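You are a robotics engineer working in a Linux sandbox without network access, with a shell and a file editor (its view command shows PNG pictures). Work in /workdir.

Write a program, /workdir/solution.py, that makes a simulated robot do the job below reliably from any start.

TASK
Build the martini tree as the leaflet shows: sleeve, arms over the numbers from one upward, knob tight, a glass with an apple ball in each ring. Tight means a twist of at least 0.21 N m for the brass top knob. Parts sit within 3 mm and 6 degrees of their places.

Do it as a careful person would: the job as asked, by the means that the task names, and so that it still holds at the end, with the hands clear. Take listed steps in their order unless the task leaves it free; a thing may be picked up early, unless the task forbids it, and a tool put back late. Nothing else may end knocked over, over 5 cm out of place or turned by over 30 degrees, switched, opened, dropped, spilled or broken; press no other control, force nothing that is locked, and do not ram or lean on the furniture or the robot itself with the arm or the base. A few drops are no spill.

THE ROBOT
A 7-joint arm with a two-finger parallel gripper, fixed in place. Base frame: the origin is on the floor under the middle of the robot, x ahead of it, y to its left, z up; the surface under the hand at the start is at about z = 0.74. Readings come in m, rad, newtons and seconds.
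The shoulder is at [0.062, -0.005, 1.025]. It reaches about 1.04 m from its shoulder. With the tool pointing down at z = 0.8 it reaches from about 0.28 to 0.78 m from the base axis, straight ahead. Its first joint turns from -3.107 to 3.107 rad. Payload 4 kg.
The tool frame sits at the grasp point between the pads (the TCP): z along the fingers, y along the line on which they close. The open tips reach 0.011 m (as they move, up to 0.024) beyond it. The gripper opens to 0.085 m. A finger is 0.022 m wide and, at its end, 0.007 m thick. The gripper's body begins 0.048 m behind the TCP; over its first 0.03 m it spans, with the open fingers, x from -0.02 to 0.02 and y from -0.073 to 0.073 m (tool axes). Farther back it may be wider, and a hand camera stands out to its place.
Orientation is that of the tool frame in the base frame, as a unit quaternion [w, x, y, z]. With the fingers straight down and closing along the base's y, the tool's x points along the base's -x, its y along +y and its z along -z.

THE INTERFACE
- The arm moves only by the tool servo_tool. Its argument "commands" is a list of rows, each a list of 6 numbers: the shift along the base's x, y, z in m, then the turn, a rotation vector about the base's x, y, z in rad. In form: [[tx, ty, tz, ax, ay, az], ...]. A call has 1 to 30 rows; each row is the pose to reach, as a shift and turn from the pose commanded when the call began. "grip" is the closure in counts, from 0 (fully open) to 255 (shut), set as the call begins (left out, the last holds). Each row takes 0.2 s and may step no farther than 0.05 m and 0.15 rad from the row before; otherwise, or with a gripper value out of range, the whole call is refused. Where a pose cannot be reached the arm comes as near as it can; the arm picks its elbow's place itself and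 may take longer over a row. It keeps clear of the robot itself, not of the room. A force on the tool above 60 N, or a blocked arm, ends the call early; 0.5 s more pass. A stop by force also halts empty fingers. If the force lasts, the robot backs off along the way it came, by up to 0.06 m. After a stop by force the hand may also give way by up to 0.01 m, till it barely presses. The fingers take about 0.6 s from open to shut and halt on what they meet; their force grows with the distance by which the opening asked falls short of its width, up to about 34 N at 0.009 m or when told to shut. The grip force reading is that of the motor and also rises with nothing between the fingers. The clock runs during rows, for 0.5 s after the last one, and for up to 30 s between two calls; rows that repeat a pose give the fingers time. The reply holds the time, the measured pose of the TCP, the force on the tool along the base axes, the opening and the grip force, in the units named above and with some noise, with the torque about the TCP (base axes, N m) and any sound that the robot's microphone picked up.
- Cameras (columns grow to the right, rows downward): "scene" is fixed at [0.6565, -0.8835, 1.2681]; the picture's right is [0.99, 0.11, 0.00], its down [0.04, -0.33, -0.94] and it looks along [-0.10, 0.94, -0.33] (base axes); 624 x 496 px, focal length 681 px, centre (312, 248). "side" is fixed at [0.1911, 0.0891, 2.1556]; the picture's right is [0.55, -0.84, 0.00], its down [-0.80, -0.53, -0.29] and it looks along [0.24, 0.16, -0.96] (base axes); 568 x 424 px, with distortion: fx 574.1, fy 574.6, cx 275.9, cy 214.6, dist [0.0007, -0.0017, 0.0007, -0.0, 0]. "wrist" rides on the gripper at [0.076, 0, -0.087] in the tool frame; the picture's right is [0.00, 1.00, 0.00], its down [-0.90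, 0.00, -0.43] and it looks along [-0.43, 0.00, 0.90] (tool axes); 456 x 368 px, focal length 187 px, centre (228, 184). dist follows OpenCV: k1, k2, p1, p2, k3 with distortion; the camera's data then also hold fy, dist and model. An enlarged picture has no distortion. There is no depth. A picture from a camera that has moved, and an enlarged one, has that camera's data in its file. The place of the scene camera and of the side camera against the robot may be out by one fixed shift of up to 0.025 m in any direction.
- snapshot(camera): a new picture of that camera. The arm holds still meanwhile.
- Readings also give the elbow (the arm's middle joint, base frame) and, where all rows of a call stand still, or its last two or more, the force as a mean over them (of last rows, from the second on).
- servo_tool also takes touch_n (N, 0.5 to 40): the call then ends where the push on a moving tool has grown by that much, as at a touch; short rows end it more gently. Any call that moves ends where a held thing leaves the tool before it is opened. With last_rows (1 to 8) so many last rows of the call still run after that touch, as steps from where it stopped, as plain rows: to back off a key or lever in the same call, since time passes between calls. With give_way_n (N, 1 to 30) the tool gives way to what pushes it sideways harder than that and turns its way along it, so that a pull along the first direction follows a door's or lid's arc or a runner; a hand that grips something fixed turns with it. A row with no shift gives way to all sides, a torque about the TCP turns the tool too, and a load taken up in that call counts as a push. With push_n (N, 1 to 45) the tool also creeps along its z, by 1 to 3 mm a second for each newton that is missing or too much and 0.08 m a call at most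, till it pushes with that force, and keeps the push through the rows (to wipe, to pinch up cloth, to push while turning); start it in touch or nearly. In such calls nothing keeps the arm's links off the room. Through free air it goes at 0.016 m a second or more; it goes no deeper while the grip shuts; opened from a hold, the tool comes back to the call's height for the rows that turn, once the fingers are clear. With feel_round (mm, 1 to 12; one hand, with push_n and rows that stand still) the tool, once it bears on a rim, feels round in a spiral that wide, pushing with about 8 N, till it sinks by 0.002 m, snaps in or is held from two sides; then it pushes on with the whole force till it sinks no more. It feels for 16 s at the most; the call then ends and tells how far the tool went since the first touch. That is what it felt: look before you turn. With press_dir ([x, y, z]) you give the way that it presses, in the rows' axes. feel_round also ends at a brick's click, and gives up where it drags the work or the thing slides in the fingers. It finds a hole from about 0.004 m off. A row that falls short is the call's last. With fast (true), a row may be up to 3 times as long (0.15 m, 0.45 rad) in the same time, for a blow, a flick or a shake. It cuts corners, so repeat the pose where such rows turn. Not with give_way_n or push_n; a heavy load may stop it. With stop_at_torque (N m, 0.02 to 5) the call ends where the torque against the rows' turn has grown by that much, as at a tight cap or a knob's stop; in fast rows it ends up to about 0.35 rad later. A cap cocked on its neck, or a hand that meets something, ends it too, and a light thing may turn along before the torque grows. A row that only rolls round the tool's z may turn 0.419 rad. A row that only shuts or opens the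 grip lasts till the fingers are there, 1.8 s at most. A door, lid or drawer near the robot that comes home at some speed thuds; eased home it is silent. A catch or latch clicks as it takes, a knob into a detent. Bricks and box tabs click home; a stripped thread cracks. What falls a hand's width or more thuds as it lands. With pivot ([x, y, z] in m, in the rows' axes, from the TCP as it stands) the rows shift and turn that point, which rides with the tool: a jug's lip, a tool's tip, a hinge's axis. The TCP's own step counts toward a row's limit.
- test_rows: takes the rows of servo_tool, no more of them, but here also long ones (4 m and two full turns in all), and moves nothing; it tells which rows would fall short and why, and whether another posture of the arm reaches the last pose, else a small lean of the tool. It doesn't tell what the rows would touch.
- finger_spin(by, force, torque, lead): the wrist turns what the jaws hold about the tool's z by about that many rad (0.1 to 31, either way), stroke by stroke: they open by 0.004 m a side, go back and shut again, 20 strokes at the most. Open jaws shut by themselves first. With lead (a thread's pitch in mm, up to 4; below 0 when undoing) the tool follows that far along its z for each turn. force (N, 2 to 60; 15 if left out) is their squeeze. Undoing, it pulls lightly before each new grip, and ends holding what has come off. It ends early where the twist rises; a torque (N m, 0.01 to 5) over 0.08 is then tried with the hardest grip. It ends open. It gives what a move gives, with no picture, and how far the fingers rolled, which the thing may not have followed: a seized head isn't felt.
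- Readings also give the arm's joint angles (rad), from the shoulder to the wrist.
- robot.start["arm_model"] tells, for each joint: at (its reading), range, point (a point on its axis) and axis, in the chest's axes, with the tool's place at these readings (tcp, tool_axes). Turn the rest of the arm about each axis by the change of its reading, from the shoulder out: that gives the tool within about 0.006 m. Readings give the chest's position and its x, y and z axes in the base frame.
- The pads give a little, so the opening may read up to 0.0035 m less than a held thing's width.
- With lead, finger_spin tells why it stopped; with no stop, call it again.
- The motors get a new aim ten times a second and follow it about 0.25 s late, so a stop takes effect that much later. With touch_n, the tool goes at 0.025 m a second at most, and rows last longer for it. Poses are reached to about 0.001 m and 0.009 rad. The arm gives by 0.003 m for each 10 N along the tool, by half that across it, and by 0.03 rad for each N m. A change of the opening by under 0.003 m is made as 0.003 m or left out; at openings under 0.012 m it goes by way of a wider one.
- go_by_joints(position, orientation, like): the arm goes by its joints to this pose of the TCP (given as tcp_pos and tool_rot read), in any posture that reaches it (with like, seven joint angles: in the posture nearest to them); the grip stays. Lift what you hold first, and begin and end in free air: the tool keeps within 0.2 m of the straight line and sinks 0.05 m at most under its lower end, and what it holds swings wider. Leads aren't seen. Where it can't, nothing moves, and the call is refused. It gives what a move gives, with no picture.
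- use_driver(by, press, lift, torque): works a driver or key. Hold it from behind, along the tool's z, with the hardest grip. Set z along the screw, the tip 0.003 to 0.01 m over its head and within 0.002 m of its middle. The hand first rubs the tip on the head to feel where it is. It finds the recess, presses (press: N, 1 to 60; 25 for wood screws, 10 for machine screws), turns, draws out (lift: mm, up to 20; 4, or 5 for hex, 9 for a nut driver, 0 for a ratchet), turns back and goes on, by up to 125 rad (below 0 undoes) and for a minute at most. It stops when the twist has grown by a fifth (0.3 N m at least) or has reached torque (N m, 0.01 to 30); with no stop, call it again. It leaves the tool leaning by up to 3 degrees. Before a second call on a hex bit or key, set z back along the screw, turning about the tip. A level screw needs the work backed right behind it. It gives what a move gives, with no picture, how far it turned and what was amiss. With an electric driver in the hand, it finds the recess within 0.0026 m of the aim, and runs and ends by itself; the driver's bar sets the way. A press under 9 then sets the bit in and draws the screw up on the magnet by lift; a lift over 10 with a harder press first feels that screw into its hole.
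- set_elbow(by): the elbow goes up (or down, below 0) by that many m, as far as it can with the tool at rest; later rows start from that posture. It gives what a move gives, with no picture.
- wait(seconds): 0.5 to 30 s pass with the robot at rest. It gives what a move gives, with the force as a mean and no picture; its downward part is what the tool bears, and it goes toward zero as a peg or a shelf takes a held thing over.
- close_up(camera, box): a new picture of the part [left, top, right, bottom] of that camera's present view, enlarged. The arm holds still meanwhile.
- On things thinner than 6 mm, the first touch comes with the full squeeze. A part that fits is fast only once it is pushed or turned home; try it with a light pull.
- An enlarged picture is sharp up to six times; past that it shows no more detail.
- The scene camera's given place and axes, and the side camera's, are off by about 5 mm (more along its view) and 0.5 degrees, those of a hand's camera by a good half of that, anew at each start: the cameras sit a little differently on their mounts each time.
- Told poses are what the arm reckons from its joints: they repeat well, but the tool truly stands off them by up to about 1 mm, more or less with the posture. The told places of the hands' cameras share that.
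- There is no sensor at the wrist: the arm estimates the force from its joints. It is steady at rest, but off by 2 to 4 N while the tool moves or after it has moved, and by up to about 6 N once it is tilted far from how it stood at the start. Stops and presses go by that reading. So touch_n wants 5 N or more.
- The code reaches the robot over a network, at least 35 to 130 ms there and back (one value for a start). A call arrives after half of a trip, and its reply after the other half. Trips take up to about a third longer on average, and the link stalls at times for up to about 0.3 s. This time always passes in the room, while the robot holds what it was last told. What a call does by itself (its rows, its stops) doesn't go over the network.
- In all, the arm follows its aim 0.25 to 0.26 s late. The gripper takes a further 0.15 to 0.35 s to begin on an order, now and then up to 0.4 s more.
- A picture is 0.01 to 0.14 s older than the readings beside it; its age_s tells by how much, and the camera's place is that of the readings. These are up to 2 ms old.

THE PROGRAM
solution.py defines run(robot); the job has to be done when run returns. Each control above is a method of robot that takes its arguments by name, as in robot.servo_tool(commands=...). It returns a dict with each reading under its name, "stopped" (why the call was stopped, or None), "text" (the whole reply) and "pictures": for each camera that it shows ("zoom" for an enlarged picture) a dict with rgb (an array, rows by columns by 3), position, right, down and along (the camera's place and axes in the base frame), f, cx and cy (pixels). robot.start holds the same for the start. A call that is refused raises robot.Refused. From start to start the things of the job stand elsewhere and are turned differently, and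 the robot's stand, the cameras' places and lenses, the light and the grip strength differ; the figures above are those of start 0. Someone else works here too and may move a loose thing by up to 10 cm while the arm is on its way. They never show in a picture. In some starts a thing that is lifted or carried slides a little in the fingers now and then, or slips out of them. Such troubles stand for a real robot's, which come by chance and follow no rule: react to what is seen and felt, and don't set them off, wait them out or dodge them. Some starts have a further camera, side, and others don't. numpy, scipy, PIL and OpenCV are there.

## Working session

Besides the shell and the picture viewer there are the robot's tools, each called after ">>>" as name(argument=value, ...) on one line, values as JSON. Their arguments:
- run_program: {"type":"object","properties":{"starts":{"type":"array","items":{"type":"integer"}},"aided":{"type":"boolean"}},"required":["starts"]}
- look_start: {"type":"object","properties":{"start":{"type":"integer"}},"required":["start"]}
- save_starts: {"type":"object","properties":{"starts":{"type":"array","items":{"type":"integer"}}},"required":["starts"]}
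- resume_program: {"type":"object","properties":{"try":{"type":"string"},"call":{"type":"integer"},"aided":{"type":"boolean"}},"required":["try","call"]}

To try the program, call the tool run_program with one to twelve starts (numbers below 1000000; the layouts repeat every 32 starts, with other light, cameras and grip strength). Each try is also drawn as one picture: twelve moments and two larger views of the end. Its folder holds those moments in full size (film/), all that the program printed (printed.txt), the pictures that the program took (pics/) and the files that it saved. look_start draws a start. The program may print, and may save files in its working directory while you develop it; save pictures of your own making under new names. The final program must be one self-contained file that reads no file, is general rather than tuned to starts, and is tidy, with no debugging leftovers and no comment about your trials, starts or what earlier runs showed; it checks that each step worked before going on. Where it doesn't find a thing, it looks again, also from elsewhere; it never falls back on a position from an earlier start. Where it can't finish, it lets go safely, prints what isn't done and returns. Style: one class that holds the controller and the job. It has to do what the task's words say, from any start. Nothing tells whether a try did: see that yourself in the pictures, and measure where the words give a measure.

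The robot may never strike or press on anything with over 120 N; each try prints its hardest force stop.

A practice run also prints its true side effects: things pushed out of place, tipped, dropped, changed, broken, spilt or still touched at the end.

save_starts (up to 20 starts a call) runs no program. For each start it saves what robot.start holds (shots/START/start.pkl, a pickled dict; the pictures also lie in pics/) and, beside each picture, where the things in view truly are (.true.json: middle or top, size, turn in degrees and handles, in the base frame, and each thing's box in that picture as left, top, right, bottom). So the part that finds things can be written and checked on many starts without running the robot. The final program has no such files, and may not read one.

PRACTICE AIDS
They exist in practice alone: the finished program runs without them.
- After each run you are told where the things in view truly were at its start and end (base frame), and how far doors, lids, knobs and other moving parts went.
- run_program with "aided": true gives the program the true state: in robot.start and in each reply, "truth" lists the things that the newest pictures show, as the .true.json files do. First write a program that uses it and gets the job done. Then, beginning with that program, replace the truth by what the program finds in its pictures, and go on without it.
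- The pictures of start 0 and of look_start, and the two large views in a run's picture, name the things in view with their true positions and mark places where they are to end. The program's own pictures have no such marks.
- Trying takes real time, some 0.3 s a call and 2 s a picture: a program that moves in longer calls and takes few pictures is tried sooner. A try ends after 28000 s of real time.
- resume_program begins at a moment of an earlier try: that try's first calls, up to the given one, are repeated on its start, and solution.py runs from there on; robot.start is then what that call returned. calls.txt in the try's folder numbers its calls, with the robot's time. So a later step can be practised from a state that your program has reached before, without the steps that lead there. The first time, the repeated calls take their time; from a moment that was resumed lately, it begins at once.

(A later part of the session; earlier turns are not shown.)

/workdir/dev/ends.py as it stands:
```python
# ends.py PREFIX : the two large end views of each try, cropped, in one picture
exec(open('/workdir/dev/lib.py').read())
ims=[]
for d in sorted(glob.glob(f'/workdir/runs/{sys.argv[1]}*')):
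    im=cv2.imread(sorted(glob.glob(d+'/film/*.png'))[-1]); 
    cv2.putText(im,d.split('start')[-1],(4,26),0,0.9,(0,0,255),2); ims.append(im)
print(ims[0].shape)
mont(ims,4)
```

```bash
cd /workdir; python dev/ends.py 044; wc -l dev/p[0-9]*.py; cat dev/p7_job.py
```

```text
(400, 640, 3)
   420 dev/p1_head.py
   458 dev/p2_see.py
    85 dev/p3_grip.py
   206 dev/p4_move.py
   248 dev/p5_look.py
   181 dev/p6_plan.py
   371 dev/p7_job.py
  1969 total

    # ----------------------------------------------------------------------------------- handling

    def grasp(self, plan):
        """Closes the fingers on a part, looking at it on the way down."""
        thing, target = plan.thing, plan.path[-1]
        self.travel(plan.path[0], plan.joints[0])
        self.set_opening(plan.width + SLACK[thing.kind])
        self.way_out, self.in_doubt = self.tool, True
        self.check_around(thing)
        for height in (0.025, 0):
            self.watch_base()
            before = thing.pose
            if not self.measure(thing, [self.close_up(surface(thing))], (0.002, 0.002, 0.001), 0.012):
                raise Mishap(f"the {thing.kind} is not where it was")
            pinch = carry(inv(before) @ target, fingertip(plan.width) * UP)[2] * UP
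            target = shifted(target, carry(thing.pose, pinch) - carry(before, pinch),
                             np.cross(before[:3, 2], thing.pose[:3, 2]), carry(before, pinch))
            self.move(pose(height * plan.away) @ target, touch=8)
        self.set_opening(plan.width - SQUEEZE[thing.kind])
        thing.grip, thing.width, thing.setbacks = in_hand(thing.kind, inv(self.tool) @ thing.pose), plan.width, 0
        self.loose, self.mounted = without(self.loose, thing), without(self.mounted, thing)
        self.held, thing.source = thing, Record(above=plan.path[0], joints=plan.joints[0], tool=self.tool)
        if not self.holding() or abs(self.opening + 0.001 - plan.width) > 0.004:
            self.let_go()
            raise Mishap(f"the fingers did not close on the {thing.kind}")
        self.in_doubt = False

    def pick(self, plan):
        """Takes up a loose part and sees how it lies in the hand."""
        self.grasp(plan)
        self.move(pose(LIFT * plan.away) @ self.tool, step=0.012)
        self.look_at_hand(anew=True)

    def check_around(self, thing):
        """Makes sure that what stood round a part is still in its place."""
        near = [other for other in without(self.loose, thing) if norm(middle(other) - middle(thing)) < 0.12]
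        view = self.close_up(np.vstack([surface(other) for other in near + [thing]]))
        for other in near:
            if (in_sight(view, surface(other)[::8]).mean() > 0.9 and self.setbacks < 3
                    and self.is_gone(other, [view], (0.002, 0.002, 0.0001), 0.002)):
                raise Mishap(f"a {other.kind} near the {thing.kind} is not where it was")

    def look_at_hand(self, anew=False):
        """Measures how the held part lies in the hand; unless it has just been taken, it should lie as before."""
        thing, before = self.held, self.held.grip
        if not self.holding():
            raise Mishap(f"the {thing.kind} has slipped out of the fingers")
        view = self.close_up(carry(self.tool @ before, cloud(thing.kind)), 0.006)
        turns = turn("z", np.array([0, -12, 12, -24, 24, 36] if anew and thing.kind == "sleeve" else [0]) * DEG)
        pinch = carry(self.tool, (fingertip(thing.width) - 0.008) * UP)
        swings = [*product([0], (0, -7, 7, -14, 14, -22, 22, -30, 30)), *product((-5, 5, -10, 10), [0])]
        for slips in ([(0, (0, 0))], product((0, 0.005, 0.01), swings)):
            guesses = [shifted(self.tool @ before @ turned, -drop * UP, self.tool[:3, :2] @ swing * DEG, pinch)
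                       for (drop, swing), turned in product(slips, turns)]
            thing.pose = guesses[0]
            seen = self.measure(thing, [view], 0.002, 0.06 if thing.kind == "glass" else 0.03, 0.08, guesses=guesses)
            if thing.score > (0.8 if thing.kind == "arm" else SURE[thing.kind]):  # an arm's tilt may show in little
                break
        if not seen:
            raise Mishap(f"cannot make out the {thing.kind} in the hand")
        thing.grip = in_hand(thing.kind, inv(self.tool) @ thing.pose)
        swing, shift = norm((thing.grip - before)[:3, 2:], axis=0)
        if not anew and (shift > 0.008 or swing > 0.1):
            raise Mishap(f"the {thing.kind} has slid in the fingers")

    def look_at_base(self, *views):
        if not self.measure(self.base, views, (0.002, 0.002, 1e-5), 1e-5, 0.001):
            self.disc = None
            raise Mishap("the base is not where it was")
        self.base.pose = turned_to_marks(self.base.pose, views)

    def let_go(self):
        """Opens the fingers and draws them back; until it is seen again, the part may lie anywhere."""
        thing, self.held, self.in_doubt = self.held, None, True
        thing.pose = self.tool @ thing.grip
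        self.set_opening(thing.width + SLACK[thing.kind])
        self.way_out = self.tool @ pose(-RETREAT[thing.kind] * UP)
        self.move(self.way_out, step=0.012)
        return thing

    def over(self, seat, height):
        """The tool pose that has the held part at a height over its seat."""
        return lifted(self.base.pose @ seat, height) @ inv(self.held.grip)

    def height_over(self, seat):
        return (self.tool @ self.held.grip - self.base.pose @ seat)[2, 3]

    def lower(self, seat, height, force=6, step=0.01):
        """Lowers the held part to a height over its seat; tells how far over that it has come to stand."""
        target, opening = self.over(seat, height), self.held.width + SLACK[self.held.kind]
        if self.clearance(between([self.tool, target], 0.006), opening, self.obstacles(), 0.001) <= 0:
            raise Mishap(f"the {self.held.kind} lies so in the fingers that the hand would touch something")
        self.slide(target, step, force)
        if not self.holding():
            raise Mishap(f"the {self.held.kind} has slipped out of the fingers")
        return self.height_over(seat) - height

    def thread(self, seat, entry, lookout=None):
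        """Feels the held part past the edge that it meets at this height over its seat.

        As a miss may shift it in the fingers, it is looked at before each try: on the spot, or else from a lookout.
        """
        for attempt in range(8):
            aim = pose(0.0007 * attempt ** 0.5 * heading(2.4 * attempt)) @ seat
            if lookout is None:
                self.lower(aim, entry + 0.004)
                self.look_at_hand()
            else:
                if attempt:
                    self.move(self.way_out, touch=8)
                    self.move(lookout, touch=8)
                    self.look_at_hand()
                self.way_out = self.over(aim, entry + 0.025)
                self.move(self.way_out, touch=8)
                self.lower(aim, entry + 0.004)
            short = self.lower(aim, entry - 0.015, 5, 0.003)
            if short < 0.005 or short < 0.009 and self.lower(aim, entry - 0.015, 8, 0.003) < 0.005:
                return
        raise Mishap(f"the {self.held.kind} does not go in")

    def come_over_rod(self, plan):
        """Measures the rod's top from aside, then brings the held part over it."""
        top = carry(self.base.pose, corners(0.012, SHOULDER))
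        self.look_at_base(self.close_up(surface(self.base)), self.close_up(top))
        self.way_out = self.over(plan.seat, plan.goal.rise)
        self.move(self.way_out)
        self.look_at_hand()

    def stack(self, plan):
        """Guides the held sleeve or arm down the rod."""
        self.come_over_rod(plan)
        self.thread(plan.seat, SHOULDER - carry(plan.seat, cloud(self.held.kind))[:, 2].min())
        if self.lower(plan.seat, -0.001, 10) > 0.003 and self.lower(plan.seat, -0.001, 20) > 0.008:
            raise Mishap(f"the {self.held.kind} sticks on the rod")

    def screw_on(self, plan):
        """Sets the held knob on the stud and turns it tight."""
        self.come_over_rod(plan)
        for attempt in range(8):
            aim = pose(0.0007 * attempt ** 0.5 * heading(2.4 * attempt)) @ plan.seat
            self.lower(aim, 0.004)
            self.look_at_hand()
            if self.lower(aim, -0.009, 6, 0.003) < 0.0055:
                return self.tighten(plan)
        raise Mishap("the knob does not go on the stud")

    def twist(self):
        """Turns the knob on a little with the hardest grip and tells the twist: the torque that letting go ends."""
        self.set_opening(0)
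        self.move(self.tool @ turn("z", 0.12))
        wound = self.reply["torque"][2]
        self.set_opening(self.held.width + SLACK["knob"])
        return wound - self.reply["torque"][2]

    def tighten(self, plan):
        """Spins the knob between the fingers down the stud until it is tight on the arms."""
        for _ in range(6):
            stopped = self.read(self.robot.finger_spin(by=31, lead=PITCH_MM, torque=1.35 * TIGHT)) or ""
            self.way_out = lifted(self.tool, 0.05)
            if stopped:
                break
            self.slide(lifted(self.tool, -self.height_over(self.rest("knob", plan.goal.number))), touch=8)
        self.tight = "rose to the torque" in stopped or any(self.twist() > 1.1 * TIGHT for _ in range(3))

    def hang(self, plan):
        """Lowers the held glass, foot first, through an arm's ring."""
        arm = self.part_on_tree("arm", plan.goal.number)
        view = self.close_up(carry(arm.pose, circle(RING_OUTER, 0, RING_AT)[:, :3]))
        if self.is_gone(arm, [view], (0.002, 0.002, 0.0003), 0.003, guesses=arm.pose @ PLAY):
            self.disc = None
            raise Mishap("the ring is not where it was")
        seat = self.seats("glass", plan.goal.number)[plan.index]
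        self.thread(seat, GLASS_WAIST, lookout=self.tool)  # its faint foot does not show against the ring
        self.settle(plan)

    def settle(self, plan):
        """Sets the held glass upright into the ring round its stem; it is not drawn out again: its foot may catch."""
        seat = min(self.seats("glass", plan.goal.number), key=lambda seat: norm(self.over(seat, 0) - self.tool))
        with suppress(Mishap):
            self.lower(seat, 0.012, 5)
            self.look_at_hand()
        with suppress(Mishap):
            if self.lower(seat, 0, 5, 0.004) > 0.004:
                self.lower(seat, 0, 7, 0.004)

    def fill(self, plan):
        """Brings the held ball into the mouth of a glass."""
        glass = self.part_on_tree("glass", plan.goal.number)
        if self.is_gone(glass, [self.close_up(surface(glass))], (0.002, 0.002, 0.001)):
            self.disc = None
            raise Mishap("the glass is not where it was")
        seat = self.seats("ball", plan.goal.number)[plan.index]
        if all(self.lower(seat, 0, force) > 0.003 for force in (5, 7)):
            raise Mishap("the hand met something over the glass")

    def rest(self, kind, number):
        """The pose in the base's frame that a part has on the finished tree."""
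        if kind == "knob":
            return pose((DISC + SLEEVE + KIT["arm"] * HUB) * UP)
        if kind == "ball":
            return pose(carry(self.part_on_tree("glass", number).seat, BALL_SEAT * UP))
        return self.seats(kind, number)[0]

    def note_if_seated(self, kind, number, views):
        """Counts a part as mounted if the views show it in its place on the tree; a knob that is higher is slack."""
        thing = Record(kind=kind, number=number, pose=self.base.pose @ self.rest(kind, number))
        guesses = lifted(thing.pose, np.c_[[0, 0.004, 0.008, 0.012] if kind == "knob" else [0]])
        if not self.measure(thing, views, (0.001, 0.001, 0.0005), 0.05 if kind == "glass" else 0.003, guesses=guesses):
            return False
        if kind == "knob" and thing.pose[2, 3] > guesses[0, 2, 3] + 0.0035:
            self.tight = False
        self.mounted.append(thing)
        return True

    def mount(self, plan, work):
        """Does this work with the held part on the tree, lets go and sees that the part is in its place."""
        kind, number = self.held.kind, plan.goal.number
        self.reviewed = False
        work(plan)
        self.let_go()
        view = self.close_up(carry(self.base.pose @ self.rest(kind, number), cloud(kind)))
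        if not self.note_if_seated(kind, number, [view]):
            raise Mishap(f"the {kind} is not in its place on the tree")

    def park(self, plan):
        """Sets the held part down on the table, lets go and sees how it lies."""
        with suppress(Mishap):
            self.look_at_hand()
        self.lower(plan.seat, -0.001)
        thing = self.let_go()
        self.loose.append(thing)
        view = self.close_up(surface(thing))
        if not any(self.measure(thing, [view], 0.003, 0.05, 0.2, reach) for reach in (0.003, 0.007)):
            raise Mishap(f"the {thing.kind} is not where it was let go")

    def turn_over(self, plan):
        """Stands an arm that is held from below on its ring, and lays it flat while its hub turns in the fingers."""
        self.look_at_hand()
        self.lower(plan.seat, -0.001)
        for tool in swinging_down(self.base.pose @ plan.seat[None])[1:, 0] @ self.tool:
            self.slide(tool, 0.008, touch=20)
        self.let_go()

    def put_back(self):
        """Sets the held part down where it was taken, or, if there is no way there, on what is under it."""
        source = self.held.source
        try:
            self.travel(source.above, source.joints)
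            self.slide(lifted(source.tool, -0.002), touch=6)
        except NoWay:
            self.slide(lifted(self.tool, TABLE - self.tool[2, 3]), touch=6)
        self.let_go()

    def put_down(self):
        """Takes the held part to the tree, or else to the table; after some setbacks with it, it is set down anyhow."""
        thing, in_doubt = self.held, self.in_doubt
        goals = self.goals(thing.kind) if thing.setbacks < 3 else [self.parking(thing.kind)] * (thing.setbacks < 6)
        plans = (self.plan_placing(thing, thing.grip, thing.width, goal, self.joints) for goal in goals)
        plan = next(filter(None, plans), None)
        if plan is None:
            self.put_back()
            raise Mishap(f"found no place for the {thing.kind}")
        self.travel(plan.path[0], plan.joints[0])
        self.way_out = self.tool
        if plan.goal.ways is PARKED:
            self.park(plan)
        elif plan.goal.ways is ON_ITS_RING:
            self.turn_over(plan)
            in_doubt = True
        else:
            self.look_at_hand()
            self.mount(plan, {"knob": self.screw_on, "glass": self.hang, "ball": self.fill}.get(thing.kind, self.stack))
        self.in_doubt = in_doubt

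    def amiss(self):
        """The parts on the tree that need a hand: a knob that is not tight, and glasses that hang askew."""
        askew = min(ASKEW + 0.5 * DEG * self.mendings, 6 * DEG)
        return [thing for thing in self.mounted if thing.kind == "knob" and not self.tight
                or thing.kind == "glass" and thing.pose[2, 2] < np.cos(askew)]

    def mend(self, thing):
        """Takes hold of a part on the tree again, to tighten it or to set it upright."""
        self.setbacks += 1
        self.mendings += 1
        plan = self.plan_pick(thing, self.goal(thing.kind, thing.number))
        if plan is None:
            self.in_doubt = True
            raise Mishap(f"found no grip on the {thing.kind} on the tree")
        self.grasp(plan)
        self.mount(plan.placing, self.tighten if thing.kind == "knob" else self.settle)
        self.in_doubt = False

    # ------------------------------------------------------------------------------------ the job

    def look_into_glass(self, number):
        """Views from close over a glass on the tree; seen aslant, the edges of its ring can pass for a ball."""
        glass = self.part_on_tree("glass", number)
        self.go_to_see(middle(glass), 0.25 * UP, surface(glass)[::10])
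        return [self.close_up(surface(glass))]

    def review_tree(self):
        """Looks at the tree from three sides to see which parts are on it, and gives the views."""
        centre = self.base.pose[:3, 3]
        crown = centre + np.vstack([circle(CROWN, height)[:, :3] for height in (0, ROD_TOP)])
        views = self.from_three_sides(centre, crown)
        self.look_at_base(*views)
        for thing in self.tree()[1:]:
            if thing.kind == "arm":
                self.measure(thing, views, (0.0005, 0.0005, 0.0003), 0.003, guesses=thing.pose @ PLAY)
            if thing.kind in ("glass", "ball") and self.is_gone(thing, views, 0.001, 0.05):
                self.mounted = without(self.mounted, thing)
        undone = self.undone()
        for kind, number in [step for step in undone if step == undone[0] or step[0] == undone[0][0] == "ball"]:
            if self.missing(kind, self.loose) > 0:
                self.note_if_seated(kind, number, self.look_into_glass(number) if kind == "ball" else views)
        self.reviewed = True
        return views

    def advance(self):
        """Does the next thing that has to be done."""
        if self.disc is None:
            self.find_base()
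        elif self.held:
            self.put_down()
        elif self.in_doubt:
            self.survey()
        elif not self.reviewed and self.undone()[:1] in ([("glass", 0)], [("ball", 0)], []):
            self.review_tree()
        elif self.amiss():
            self.mend(self.amiss()[0])
        else:
            self.pick(self.choose())

    def back_out(self):
        """Gets the hand into free air after a mishap."""
        self.setbacks += 1
        self.read(self.robot.wait(seconds=0.5))
        if self.held and not self.holding():
            self.set_opening(self.held.width + SLACK[self.held.kind])
            self.held, self.in_doubt = None, True
        if self.held:
            self.held.setbacks += 1
        if self.way_out is not None and self.slide(self.way_out, 0.01, 8 if self.held else 20) and self.held:
            with suppress(Mishap):
                self.let_go()  # it has caught on something

    def build(self):
        """Works until the tree is seen to be complete or nothing more comes of it, and says what is left undone."""
        fewest, fruitless = len(STEPS), 0
        while (self.undone() or self.amiss() or not self.reviewed) and fruitless < 40:
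            try:
                self.advance()
            except (Mishap, self.robot.Refused) as mishap:
                self.log(f"MISHAP {mishap}")  # DEBUG
                print(f"Trying again: {str(mishap).split(';')[0]}.")
                if CONFIG.get("strict"): return  # DEBUG
                self.back_out()
            fruitless += 1
            if len(self.undone()) < fewest:
                fewest, fruitless, self.setbacks = len(self.undone()), 0, 0
        if self.held:
            with suppress(Mishap, self.robot.Refused):
                self.put_back()
        left = self.undone() + [(part.kind, part.number) for part in self.amiss()]
        left = [f"{kind} {number + 1}" for kind, number in left]
        print(f"Not done: {', '.join(left)}." if left else "The martini tree is built.")


def run(robot):
    MartiniTreeBuilder(robot).build()
```

View /workdir/dev/t.png

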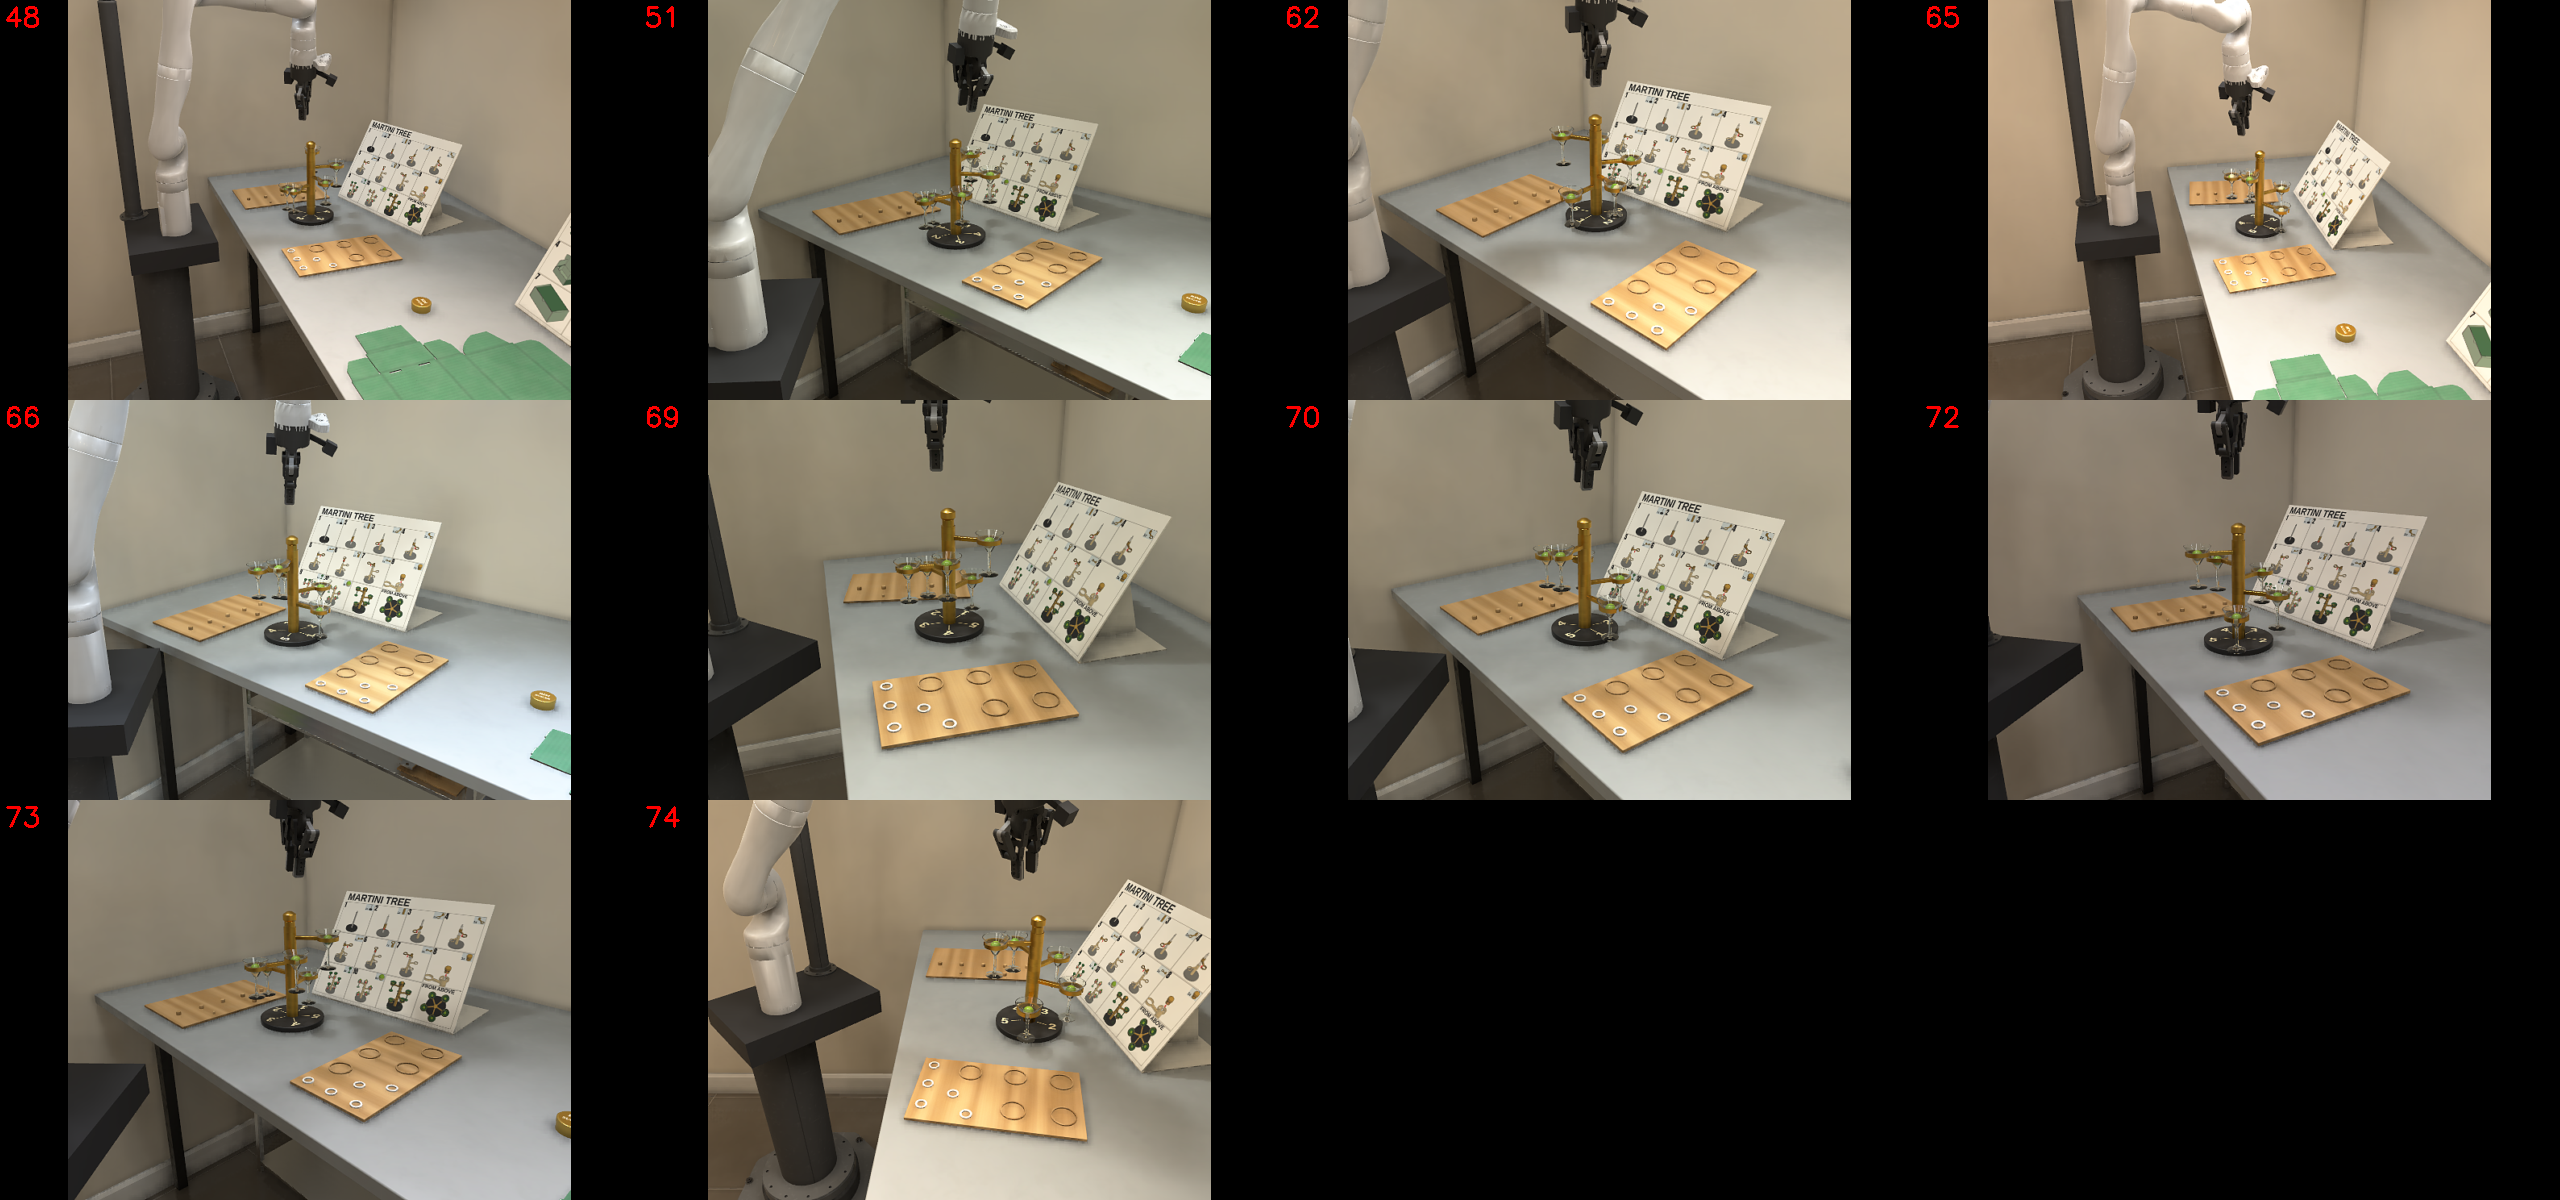

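```bash
cd /workdir; dev/lg 044_start48 585 604 220; echo; dev/lg 044_start48 706 724 220
```

```text
 585 1110.2 sv [0. 0. 0. 0. 0. 0.] {'grip': 165} -> p[ 504.4 -125.2 927.5] F[-2.4 1. 2.3] w30.2/0
 586 1111.4 sv [ 0.3 0.6 69.9 -3.9 1.5 -0.3] {} -> p[ 504.3 -125.1 997.6] F[-2.2 -1.1 2.7] w30.2/0
 587 1113.5 SEE 139 ball 0.77 d[-0.4 0.3 0.1] r[-0. 0. 0.] at[ 505. -125.6 878.4] tilt 0.0
 587 1113.5 CHECKPOINT ck587 STEP ball 3 
 587 1113.5 PICK ball at [ 299.8 -408. 750.3] cost 2.9 lean 36 
 592 1122.7 sv [0. 0. 0. 0. 0. 0.] {'grip': 165} -> p[ 311.7 -406.3 849.5] F[0.2 0.1 3.2] w30.2/0
 595 1123.6 SEE 140 ball 0.77 d[ 0.2 0.1 -0.3] r[ 0. -0. 0.] at[ 300. -407.9 750. ] tilt 3.4
 596 1123.6 sv [ -2.2 2.4 -55.1 0.9 -2.5 -6.9] {'touch_n': 8} -> p[ 309.7 -403.8 794.3] F[0.8 2.1 1.3] w30.2/0
 598 1127.3 SEE 141 ball 0.77 d[-0.2 -0. 0.4] r[-0. 0. 0.] at[ 299.8 -408. 750.5] tilt 3.4
 599 1127.3 sv [ -1.3 0.9 -24.5 0.2 -1.1 1.4] {'touch_n': 8} -> p[ 309.1 -403.2 774.6] F[1.1 2.1 3.8] w30.2/1 STOP row 3: 
 599 1129.7 MISHAP stopped in row 3: 
 601 1130.8 sv [ 2.8 -3. 74.9 0.8 1.3 10.8] {'touch_n': 20} -> p[ 311. -406.5 849.7] F[0. 0.5 2.1] w30.2/0
 601 1134.7 CHECKPOINT ck601 STEP ball 3 

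 706 1290.7 sv [0. 0. 0. 0. 0. 0.] {'grip': 165} -> p[572.3 -51.5 955.4] F[-3. 0.8 2.7] w31.0/0
 707 1291.9 sv [-0.4 0.4 69.8 0.1 -1.9 -0.9] {} -> p[ 571.7 -51.8 1025.4] F[-2.2 0.2 3. ] w31.0/0
 708 1294.0 SEE 162 ball 0.75 d[ 0.1 -0.1 0.1] r[-0. -0. 0.] at[572.9 -51.7 905.5] tilt 0.0
 708 1294.0 CHECKPOINT ck708 STEP ball 4 
 708 1294.0 PICK ball at [ 300.1 -408. 751. ] cost 3.8 lean 60 
 713 1310.5 sv [0. 0. 0. 0. 0. 0.] {'grip': 165} -> p[ 319.9 -409.1 846.8] F[-0.4 2.1 2.4] w31.0/0
 716 1311.3 SEE 163 ball 0.77 d[-0.4 0.2 -0.8] r[ 0. -0. 0.] at[ 299.7 -407.8 750.2] tilt 10.5
 717 1311.3 sv [ -5.1 5.3 -55.2 -0. -0.1 1. ] {'touch_n': 8} -> p[ 315. -403.7 791.7] F[0.1 2.2 2.6] w31.0/0
 719 1315.0 SEE 164 ball 0.78 d[ 0. -0. -0.3] r[-0. -0. 0.] at[ 299.7 -407.8 749.9] tilt 10.5
 720 1315.0 sv [ -2.1 2.4 -25.1 -0. -0. 0.3] {'touch_n': 8} -> p[ 312.6 -403.3 770.7] F[-1.9 1.8 3.2] w31.0/0 STOP row 3: 
 720 1317.4 MISHAP stopped in row 3: 
 722 1318.5 sv [ 7.1 -5.9 75.9 5.8 2.2 -0.9] {'touch_n': 20} -> p[ 319.6 -409. 847.3] F[-1.7 0.7 0.5] w31.0/0
 722 1322.4 CHECKPOINT ck722 STEP ball 4 
```

```bash
cd /workdir; cat dev/p4_move.py dev/p3_grip.py
```

```text
class MartiniTreeBuilder:
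    """The controller and the job."""

    def __init__(self, robot):
        self.robot = robot
        self.tool_error = np.eye(4)  # where the fingers are in the told tool frame
        self.lag = np.zeros(6)       # how far the tool stands off the pose that was commanded
        self.read(robot.start)
        self.lens = robot.start["pictures"]["wrist"]
        self.eye_in_hand = inv(self.tool) @ self.told_camera(self.lens)  # the hand camera in the tool frame
        self.mount_error = np.eye(4)  # its true pose in its told frame
        self.base = None
        self.numbers = None  # angles of the numbers one to five in the base's frame
        self.disc = None     # the base in the scene camera's picture; None while its place is in doubt
        self.loose = []      # the parts that lie about
        self.mounted = []    # the parts on the tree, each with its seat in the base's frame
        self.held = None     # the part in the hand, with its grip: its pose in the tool frame
        self.in_doubt = True  # whether parts may lie elsewhere than thought
        self.reviewed = False  # whether the tree has been looked over since it was last worked on
        self.tight = False   # whether the knob has been felt to be tight
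        self.setbacks = 0    # how often things went wrong since the last part was mounted
        self.mendings = 0    # how often a part on the tree was taken hold of again
        self.way_out = None  # a free tool pose that a straight move leads back to
        self.boards, self.table, self.grey, self.bare = [], None, None, None
        self.fixtures = np.zeros((0, 3))
        self.random = np.random.default_rng(0)

    # ------------------------------------------------------------------------------------- moving

    def read(self, reply):
        """Takes over the readings of a reply and tells why the call was stopped, if it was."""
        self.reply = reply
        axes = Rotation.from_quat(np.roll(reply["tool_rot"], -1)).as_matrix()
        self.tool = pose(reply["tcp_pos"], axes) @ self.tool_error
        self.joints = np.array(reply["joint angles"])
        self.opening = reply["gripper_width"]
        return reply["stopped"]

    def slide(self, target, step=0.02, touch=None):
        """Moves the tool straight to a pose, or to a touch of so many newtons; tells why it was stopped, if it was."""
        change = difference(self.tool, target) - self.lag
        count = int(np.clip(np.ceil(max(norm(change[:3]) / step, norm(change[3:]) / 0.08)), 1, 29))
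        shares = np.r_[np.arange(1, count + 1) / count, 1]
        stopped = self.read(self.robot.servo_tool(commands=np.outer(shares, change).tolist(),
                                                  **{"touch_n": touch} if touch else {}))
        miss = difference(self.tool, target)
        self.lag = 0.7 * miss * (not stopped and norm(miss[:3]) < 0.002 and norm(miss[3:]) < 0.02)
        return stopped

    def move(self, target, **options):
        """Moves the tool straight to a pose where nothing should be in its way."""
        if self.slide(target, **options):
            raise Mishap(self.reply["stopped"])

    def set_opening(self, width):
        counts = int(np.clip(round((0.0851 - width) / 0.000333), 0, 255))
        self.read(self.robot.servo_tool(commands=[[0.0] * 6], grip=counts))

    def holding(self):
        """Whether the fingers still press on the held part."""
        return self.reply["grip_force"] > 2 and self.opening > 0.6 * self.held.width

    def tree(self):
        """The base and all that is on it."""
        for thing in self.mounted:
            thing.pose = self.base.pose @ thing.seat
        return [self.base] + self.mounted if self.base else []

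    def obstacles(self, things=None, points=None):
        """A search tree over these things, or all that stand about, and these points, or the room's."""
        things = self.tree() + self.loose if things is None else things
        return search_tree(b"".join(thing.pose.tobytes() for thing in things), tuple(thing.kind for thing in things),
                           np.asarray(self.fixtures if points is None else points).tobytes())

    def round_the_rod(self):
        """A search tree over the space in which the rod may stand if someone has just moved the base."""
        points = np.vstack([grid((0, 0), 0.1, 0.025, height) for height in np.linspace(0, ROD_TOP, 8)]).reshape(-1, 3)
        return self.obstacles([], carry(self.base.pose, points[norm(points[:, :2], axis=1) < 0.1]))

    def ground(self, points):
        """Height of the table, the board or the base's disc under points."""
        heights = np.full(len(points), TABLE)
        for board in self.boards:
            heights[(abs(carry(inv(board.pose), points)[:, :2]) < board.half).all(1)] = TABLE + BOARD
        heights[norm(points[:, :2] - self.base.pose[:2, 3], axis=1) < 0.075] = TABLE + DISC
        return heights

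    def headroom(self, tools, opening):
        """How far the hand keeps above the table, and above the boards with their rings and pegs."""
        points = (hand_corners(opening) @ np.swapaxes(np.array(tools)[:, :3], 1, 2)).reshape(-1, 3)
        if self.table is None or self.disc is None:
            return points[:, 2].min() - TABLE - 0.3  # anything may stand anywhere
        ground = self.ground(points)
        return (points[:, 2] - ground - 0.0025 * (ground > TABLE)).min()

    @staticmethod
    def clearance(tools, opening, obstacles, enough=0.03):
        """The least distance from the hand to the obstacles."""
        corners = hand_corners(opening)[:, :3]
        low, high, least = corners.min(0) - enough, corners.max(0) + enough, enough
        for tool in tools:
            points = carry(inv(tool), obstacles.data[obstacles.query_ball_point(carry(tool, -0.16 * UP), 0.25)])
            points = points[((points > low) & (points < high)).all(1)]
            least = min(least, hand_distance(points, opening).min(initial=enough))
            if least <= 0:
                break
        return least

    @staticmethod
    def elbow_room(joints, obstacles):
        """How far the middle line of the forearm keeps from the surroundings, as far as that matters."""
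        elbow, wrist, _ = forward(joints)
        points = np.linspace(elbow, wrist, 6).reshape(-1, 3)
        return min(points[:, 2].min() - TABLE, obstacles.query(points, distance_upper_bound=0.1)[0].min())

    def hop(self, joints, tool, splits=3):
        """Goes by the joints to a posture and its tool pose, in shorter stages where the robot refuses."""
        orientation = np.roll(Rotation.from_matrix(tool[:3, :3]).as_quat(), 1)
        try:
            reply = self.robot.go_by_joints(position=tool[:3, 3].tolist(), orientation=orientation.tolist(),
                                            like=joints.tolist())
        except self.robot.Refused as refusal:
            if not splits:
                if mast_distance(joints) > mast_distance(self.joints):  # only the servo leads away from the mast
                    self.slide(tool, touch=10)
                raise NoWay("the robot refused a route") from refusal
            halfway = (self.joints + joints) / 2
            self.hop(halfway, forward(halfway)[2], splits - 1)
            self.hop(joints, tool, splits - 1)
        else:
            if self.read(reply):
                raise Mishap(reply["stopped"])

    def travel(self, tool, joints):
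        """Takes the arm to a tool pose and posture by joint moves that keep clear of everything."""
        self.way_out = None
        route = next(self.free_routes(self.joints, joints, self.obstacles()), None)
        if route is None:
            raise NoWay("found no free route")
        for stop in route[1:-1]:
            self.hop(stop, forward(stop)[2])
        self.watch_base()
        self.hop(joints, tool @ inv(self.tool_error))
        self.read(self.robot.wait(seconds=0.5))
        self.lag = np.zeros(6)

    def free_routes(self, start, goal, obstacles):
        """Those routes on which the arm, the hand and its load touch nothing."""
        def room(tool):
            least = min(self.clearance([tool], self.opening, obstacles), 0.6 * self.headroom([tool], self.opening))
            if self.held:
                load = carry(tool @ self.held.grip, cloud(self.held.kind)[::3])
                least = min(least, obstacles.query(load, distance_upper_bound=0.03)[0].min(),
                            0.6 * (load[:, 2] - self.ground(load)).min())
            return least

        ends = forward([start, goal])[2]
        margins = [min(room(end) * 0.8, room(end) - 0.002) for end in ends]
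        from_mast = min(0.062, mast_distance([start, goal]).min() - 0.005)
        from_things = min(FOREARM, self.elbow_room([start, goal], obstacles) - 0.005)

        def free(first, second, growth, most, berth):
            q = np.linspace(first, second, 3 + int((abs(second - first) @ [8, 8, 6, 6, 4, 4, 2]) * 4))
            tools = forward(q)[2]
            places = tools[:, :3, 3]
            off_line = norm(places - np.linspace(places[0], places[-1], len(q)), axis=1).max()
            if off_line > 0.17 or places[:, 2].min() < min(places[[0, -1], 2]) - 0.04:
                return False
            passing = norm(places[:, None, :2] - ends[:, :2, 3], axis=2).min(1) > 0.04
            if berth and self.base and self.clearance(tools[passing], self.opening, self.round_the_rod()) < 0.02:
                return False
            needed = np.min([margin + growth * norm(places - end[:3, 3], axis=1)
                             for margin, end in zip(margins, ends)], 0).clip(None, most)
            return (mast_distance(q).min() > from_mast and self.elbow_room(q, obstacles) > from_things
                    and all(room(tools[i]) >= needed[i] for i in np.argsort(places[:, 2])))

        for strictness, tries in (((0.2, 0.028, True), 0), ((0.2, 0.028, False), 0), ((0.05, 0.016, False), 20),
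                                  ((0.02, 0.008, False), 60)):
            for route in self.routes(start, goal, tries):
                if all(free(*leg, *strictness) for leg in zip(route, route[1:])):
                    yield route

    def routes(self, start, goal, tries):
        """Lists of postures from start to goal, the simple and low ones first, and at last some random tries."""
        def raised(q, height):
            wrist = forward(q)[1] + height * UP - SHOULDER_AT
            wrist *= min(1, 0.71 / norm(wrist))
            tool = shifted(forward(q)[2], wrist + SHOULDER_AT - forward(q)[1])
            options = inverse(tool).clip(0.1 - JOINT_LIMITS, JOINT_LIMITS - 0.1)
            return options[abs(options - q).sum(1).argmin()]

        yield [start, goal]
        for height in (0.0, 0.06, 0.12, 0.2, 0.3):
            yield [start, raised((start + goal) / 2, height), goal]
            if height:
                first, last = raised(start, height), raised(goal, height)
                yield [start, first, goal]
                yield [start, last, goal]
                yield [start, first, last, goal]
                yield [start, first, raised((first + last) / 2, 0.03), last, goal]
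        for _ in range(tries):
            first, last = (raised(q, self.random.uniform(0.03, 0.3)) for q in (start, goal))
            detour = np.linspace(first, last, 4)[1:3] + self.random.normal(0, 0.2, (2, 7))
            yield [start, first, *(raised(q, 0.05) for q in detour), last, goal]


# ------------------------------------------------------------------------------------------- grips

# Where a part may be held: height on its axis, width there, depth behind the fingertips, and cost.
HOLDS = {"sleeve": [(0.052, 0.028, 0.009, 0), (0.052, 0.028, 0.0045, 0.3), (0.035, 0.028, 0.0045, 0.8)],
         "arm": [(0.0235, 0.028, 0.009, 0), (0.0235, 0.028, 0.0045, 1), (0.012, 0.028, 0.0045, 2)],
         "knob": [(0.022, 0.030, 0.009, 0), (0.022, 0.030, 0.004, 0.3), (0.006, 0.024, 0.004, 1.5)],
         "glass": [(RIM, 0.056, 0.008, 0), (0.026, 0.006, 0.0045, 4)],
         "ball": [(0, 0.022, 0.0035, 0), (0, 0.022, 0.002, 1)]}
END_HOLDS = {"sleeve": [(0.035, 0.070, 0.0045, 3)], "arm": [(0.014, 0.028, 0.0045, 3)],  # by their two ends
             "knob": [(0.0175, 0.035, 0.0045, 3)]}
# The cost of leaning the tool from that axis by so many degrees; above zero the camera comes towards the axis.
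LEANS = {"sleeve": {-72: 2.5, -48: 1.5, -36: 1.5, 0: 2.5, 36: 1.2, 48: 0.6, 60: 0, 72: 1, 84: 2.5},
         "arm": {-60: 2.5, -36: 1.5, -24: 1.5, 0: 0.6, 36: 0, 48: 0.1, 60: 0.6, 72: 2.5},
         "knob": {-72: 2, -48: 1, 0: 0, 48: 0.5, 72: 2},
         "glass": {-60: 2.5, 0: 0, 24: 0.2, 48: 0.6, 60: 1.2, 84: 2.5},
         "ball": {-48: 2.4, 0: 0, 48: 2}}
SQUEEZE = {"sleeve": OPEN, "arm": OPEN, "knob": OPEN, "glass": 0.0075, "ball": 0.004}  # asked for, under the width
SLACK = {"sleeve": 0.011, "arm": 0.011, "knob": 0.011, "glass": 0.012, "ball": 0.008}  # to come to a part or leave it
# How far the hand stands back to look past a held part at its seat; the first is best, the others are for tight places.
ASIDES = {"sleeve": [0.045], "arm": [0.048], "knob": [0.08], "glass": [0.06, 0.03, 0], "ball": [0]}
LIFT = 0.08  # how far the hand comes straight to a part, and takes it off
RETREAT = {"sleeve": 0.07, "arm": 0.07, "knob": 0.04, "glass": 0.07, "ball": 0.07}  # from a part that was let go
AROUND = turn("z", np.arange(24) * 15 * DEG)
PLAY = turn("z", np.array([0, -2.5, 2.5]) * DEG)  # how an arm may stand on the rod
END_FOR_END = pose(SLEEVE * UP) @ turn("x", np.pi)


def holds(thing, leans):
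    """The tool poses in a thing's frame at which it can be gripped from above, with widths and costs."""
    ways = [(hold, turn("x", np.array([90, -90]) * DEG)) for hold in END_HOLDS.get(thing.kind, [])]
    upward = thing.pose[2]
    ways += [(hold, turn("z", np.arctan2(upward[1], upward[0])) @ AROUND) for hold in HOLDS[thing.kind]]
    rows = []
    for ((height, width, depth, cost), closings), lean in product(ways, leans):
        tools = pose(height * UP) @ closings @ turn("y", lean * DEG) @ POINT_DOWN
        if thing.kind == "sleeve":
            tools = np.concatenate([tools, END_FOR_END @ tools])
        rising, sideways, downward = (upward @ tools)[:, :3].T
        by_the_corner = 0.007 * rising[:, None] * (depth < 0.005) * (1, 0, 0)  # keeps a leaning pad off the table
        tools = tools @ pose(by_the_corner + (depth - fingertip(width)) * UP)
        costs = cost + np.interp(lean, *zip(*LEANS[thing.kind].items())) + 4 * abs(sideways)
        rows += [(tools[i], width, costs[i]) for i in np.flatnonzero((abs(sideways) < 0.6) & (downward < -0.2))]
    return rows


def in_hand(kind, grip):
    """The pose of a part in the tool frame; a ball has no turn of its own and takes that of the hand."""
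    return pose(grip[:3, 3], POINT_DOWN[:3, :3]) if kind == "ball" else grip


def likeness_of(kind, frame):
    """A key that is the same for all poses of a part that cannot be told apart."""
    return tuple(frame[:3, 2 * (kind != "arm"):3].round(2).ravel()) + tuple(carry(frame, MIDDLE[kind]).round(3))


def suits(goal, seats, grip):
    """For each seat, whether a grip has the fingers close on a level line there and lean no more than they may."""
    tools = seats @ inv(grip)
    of_use = goal.ways is not ON_ITS_RING or grip[2, 2] > -0.1  # only an arm that is held from below needs turning over
    return (abs(tools[:, 2, 1]) < 0.25) & (tools[:, 2, 2] < -np.cos(goal.lean)) & of_use


def swinging_down(frames):
    """For arms that stand on their rings: the shifts of the hub, step by step, as it swings down round the tip."""
    spokes = frames[:, :3, :3] @ (-RING_AT - RING_OUTER, 0, HUB / 2)
    angles = np.linspace(np.arcsin(unit(spokes)[:, 2:]), 14 * DEG, 5)
    return pose(norm(spokes[0]) * (np.cos(angles) * unit(spokes * (1, 1, 0)) + np.sin(angles) * UP) - spokes)


def lifted(frames, height):
    return pose(height * UP) @ frames


def ways_off(tool):
    """Directions in which to come to a part and lift it, with costs: as steep as the fingers allow, or along them."""
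    closing, along = tool[:3, 1], tool[:3, 2]
    return [(unit(UP - closing * closing[2]), 0)] + [(-along, 2)] * bool(along[2] > -0.9)


def between(path, step=0.016):
    """Poses at short steps along a path that does not turn."""
    legs = zip(path, path[1:])
    return np.concatenate([np.linspace(start, end, 2 + int(norm(end - start) / step)) for start, end in legs])
```

```bash
cd /workdir; dev/lg 044_start48 795 812 220; echo; dev/lg 044_start48 883 903 220; echo; dev/lg 044_start48 975 1014 220; python dev/see.py 044_start48 140 141 163 164
```

```text
 797 1421.4 STOCK 1 b0.86[ 300. -407. 751.]<8
 797 1421.4 CHECKPOINT ck797 STEP ball 4 
 797 1421.4 PICK ball at [ 299.8 -407.5 750.8] cost 2.9 lean 48 
 801 1430.3 sv [0. 0. 0. 0. 0. 0.] {'grip': 165} -> p[ 313.5 -404.9 849. ] F[-0.1 0.6 3.1] w31.0/0
 804 1431.1 SEE 180 ball 0.77 d[ 0.1 -0.2 -0.5] r[ 0. 0. -0.] at[ 299.9 -407.6 750.4] tilt 8.3
 805 1431.1 sv [ -2.8 2.3 -55. -3. -2.5 1.6] {'touch_n': 8} -> p[ 310.9 -402.8 794.4] F[-0.1 2.3 1.4] w31.0/0
 807 1434.9 SEE 181 ball 0.77 d[-0.1 -0.1 -0. ] r[ 0. -0. -0.] at[ 299.8 -407.7 750.3] tilt 8.3
 808 1434.9 sv [ -1.5 1.2 -25.1 2.5 0.8 0.3] {'touch_n': 8} -> p[ 309.7 -401.9 774.1] F[-1.6 2.3 2.2] w31.0/0 STOP row 3: 
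 808 1437.3 MISHAP stopped in row 3: 
 810 1438.4 sv [ 3.8 -3. 74.9 16. 7.9 2.3] {'touch_n': 20} -> p[ 313.3 -404.8 848.7] F[-0.8 3. 2.5] w31.0/0
 810 1442.3 CHECKPOINT ck810 STEP ball 4 

 885 1544.2 STOCK 1 b0.84[ 300. -407. 751.]<2
 885 1544.2 CHECKPOINT ck885 STEP ball 4 
 885 1544.2 PICK ball at [ 299.8 -407.2 750.9] cost 2.5 lean 36 
 893 1560.5 sv [0. 0. 0. 0. 0. 0.] {'grip': 165} -> p[ 305.7 -399.2 850.4] F[0.9 1. 0.8] w31.0/0
 896 1561.3 SEE 197 ball 0.77 d[-0.1 -0.4 -0.2] r[-0. -0. 0.] at[ 299.7 -407.7 750.7] tilt 2.2
 897 1561.3 sv [ 1. -1.1 -55.4 -2.4 4.2 2.2] {'touch_n': 8} -> p[ 306.7 -400.4 794.9] F[0.3 0.9 1.5] w31.0/0
 899 1565.1 SEE 198 ball 0.77 d[0. 0.4 0.2] r[ 0. 0. -0.] at[ 299.8 -407.3 750.9] tilt 2.2
 900 1565.1 sv [ 0.5 -0. -24.8 0.4 -1.2 -1.2] {'touch_n': 8} -> p[ 307.9 -400.2 772.7] F[-1. 1.4 2.9] w31.0/0 STOP row 3: 
 900 1567.9 MISHAP stopped in row 3: 
 902 1569.1 sv [-2.3 1.1 77.7 8.3 -6.1 -3.8] {'touch_n': 20} -> p[ 305.4 -399.7 850.4] F[-0.7 1.1 0.8] w31.0/0
 902 1573.0 CHECKPOINT ck902 STEP ball 4 

 977 1664.3 STOCK 1 b0.84[ 300. -407. 750.]<13
 977 1664.3 CHECKPOINT ck977 STEP ball 4 
 977 1664.3 PICK ball at [ 299.6 -407.4 750.2] cost 4.7 lean -12 
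 982 1681.9 sv [0. 0. 0. 0. 0. 0.] {'grip': 165} -> p[ 294.3 -389. 851.2] F[-1.8 1.8 2.6] w31.0/0
 985 1682.8 SEE 214 ball 0.78 d[-0.1 -1. 0.1] r[-0. 0. -0.] at[ 299.5 -408.5 750.3] tilt 13.4
 986 1682.8 sv [ 4.6 -8.7 -54.3 0.1 3.4 1. ] {'touch_n': 8} -> p[ 298.3 -397.2 796.7] F[-1.4 1.3 3.1] w31.0/0
 988 1686.4 SEE 215 ball 0.77 d[ 0.1 -0.1 0. ] r[ 0. -0. 0.] at[ 299.6 -408.6 750.4] tilt 13.4
 989 1686.4 sv [ 2.6 -3.6 -24.6 -1. -1.8 0.9] {'touch_n': 8} -> p[ 301. -401.4 772.5] F[-1.3 1.5 1.8] w31.0/0
 990 1688.7 sv [0. 0. 0. 0. 0. 0.] {'grip': 202} -> p[ 301.1 -401.4 772.4] F[-1.3 1.4 1.9] w21.6/16
 991 1690.0 sv [-7.5 10.7 79.1 2.4 4. -2.1] {} -> p[ 293.7 -390.3 851.2] F[0.2 0.4 2.4] w21.6/17
 992 1692.2 SEE 216 ball(held) 0.74 d[-1.3 2.2 0.7] r[-0. 0. 0.1] at[ 291. -395.3 829.9] tilt 23.5
 992 1692.2 CHECKPOINT ck992 STEP ball 4 held ball
 997 1699.5 SEE 217 ball(held) 0.71 d[ 0.2 0.3 -0.6] r[ 0. -0. 0.] at[ 522.3 35.1 1000.6] tilt 0.1
 998 1699.5 SEE 218 glass 0.70 d[-0. -0.7 -0.3] r[-0.7 0.2 0. ] at[521.7 35.5 870. ] tilt 0.6
 999 1699.5 sv [ -0.3 -0.5 -39.6 1.7 1. -1.7] {'touch_n': 5} -> p[521.2 30.8 983.3] F[-1.3 0. 1.5] w21.6/16
1000 1702.7 sv [0. 0. 0. 0. 0. 0.] {'grip': 165} -> p[521.1 30.8 983.5] F[-1.2 0. 1.6] w30.2/0
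1001 1703.9 sv [-0. -0.1 69.9 -1.2 -0.7 1.2] {} -> p[ 520.5 31.1 1053.2] F[-1.9 -0.4 1.2] w30.2/0
1002 1706.0 SEE 219 ball 0.76 d[-0.1 -0. 0.2] r[ 0. -0. 0.] at[521.9 34.9 933.7] tilt 0.0
1002 1706.0 CHECKPOINT ck1002 STEP end 0 
1014 1724.7 SEE 220 base 0.89 d[ 0.1 -0. 0. ] r[ 0. -0. 0.] at[487.9 -42.9 740. ] tilt 0.0
1014 1724.7 SEE 221 arm 0.68 d[-0.1 -0.1 0. ] r[ 0. -0. -0.1] at[488.4 -43.3 824. ] tilt 0.2
1014 1724.7 SEE 222 arm 0.73 d[-0.3 0.1 0. ] r[-0. 0. 0.3] at[487.9 -43.2 851.4] tilt 0.3
1014 1724.7 SEE 223 arm 0.68 d[-0. -0.4 0. ] r[-0. -0. 0.1] at[488. -43.2 879.3] tilt 0.4
1014 1724.7 SEE 224 arm 0.63 d[ 0. -0.2 0. ] r[ 0. -0. 0.2] at[488.1 -42.4 907.9] tilt 0.1
1014 1724.7 SEE 225 arm 0.76 d[-0. -0. 0.] r[ 0. -0. -0.] at[487.7 -42.8 935.6] tilt 0.2
1014 1724.7 SEE 226 glass 0.72 d[0. 0.3 0.1] r[ 0.6 -0.1 0. ] at[425.1 13.2 758.4] tilt 0.5
1014 1724.7 SEE 227 glass 0.77 d[ 0. -0. 0.3] r[-0.1 -0. 0. ] at[414.8 -86.8 786.9] tilt 0.8
1014 1724.7 SEE 228 glass 0.72 d[-0.2 0. 0.4] r[-0.2 0.2 -0. ] at[ 505.8 -127.9 815.4] tilt 1.6
1014 1724.7 SEE 229 glass 0.78 d[-0.1 0.1 0.4] r[-0.1 0. -0. ] at[573.8 -51. 841.9] tilt 1.1
1014 1724.7 SEE 230 glass 0.82 d[-0. 0.6 0.1] r[ 0.8 -0.1 -0. ] at[521.9 36.8 870.1] tilt 1.4
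1014 1724.7 SEE 231 ball 0.77 d[-0.1 -0. 0.2] r[ 0. -0. -0.] at[424.5 13.4 821.9] tilt 0.0
1014 1724.7 SEE 232 ball 0.63 d[-0. 0. 0.4] r[-0. -0. 0.] at[414.9 -85.7 850.7] tilt 0.0
1014 1724.7 SEE 233 ball 0.74 d[-0.1 0. 0.2] r[-0. 0. -0.] at[ 505.7 -125.9 879. ] tilt 0.0
1014 1724.7 SEE 234 ball 0.69 d[-0.1 0.2 0.3] r[-0. 0. -0.] at[572.9 -51.4 906.4] tilt 0.0
1014 1724.7 SEE 235 ball 0.81 d[0.1 0.3 0.4] r[-0. 0. -0.] at[522.1 35.1 934.1] tilt 0.0
```

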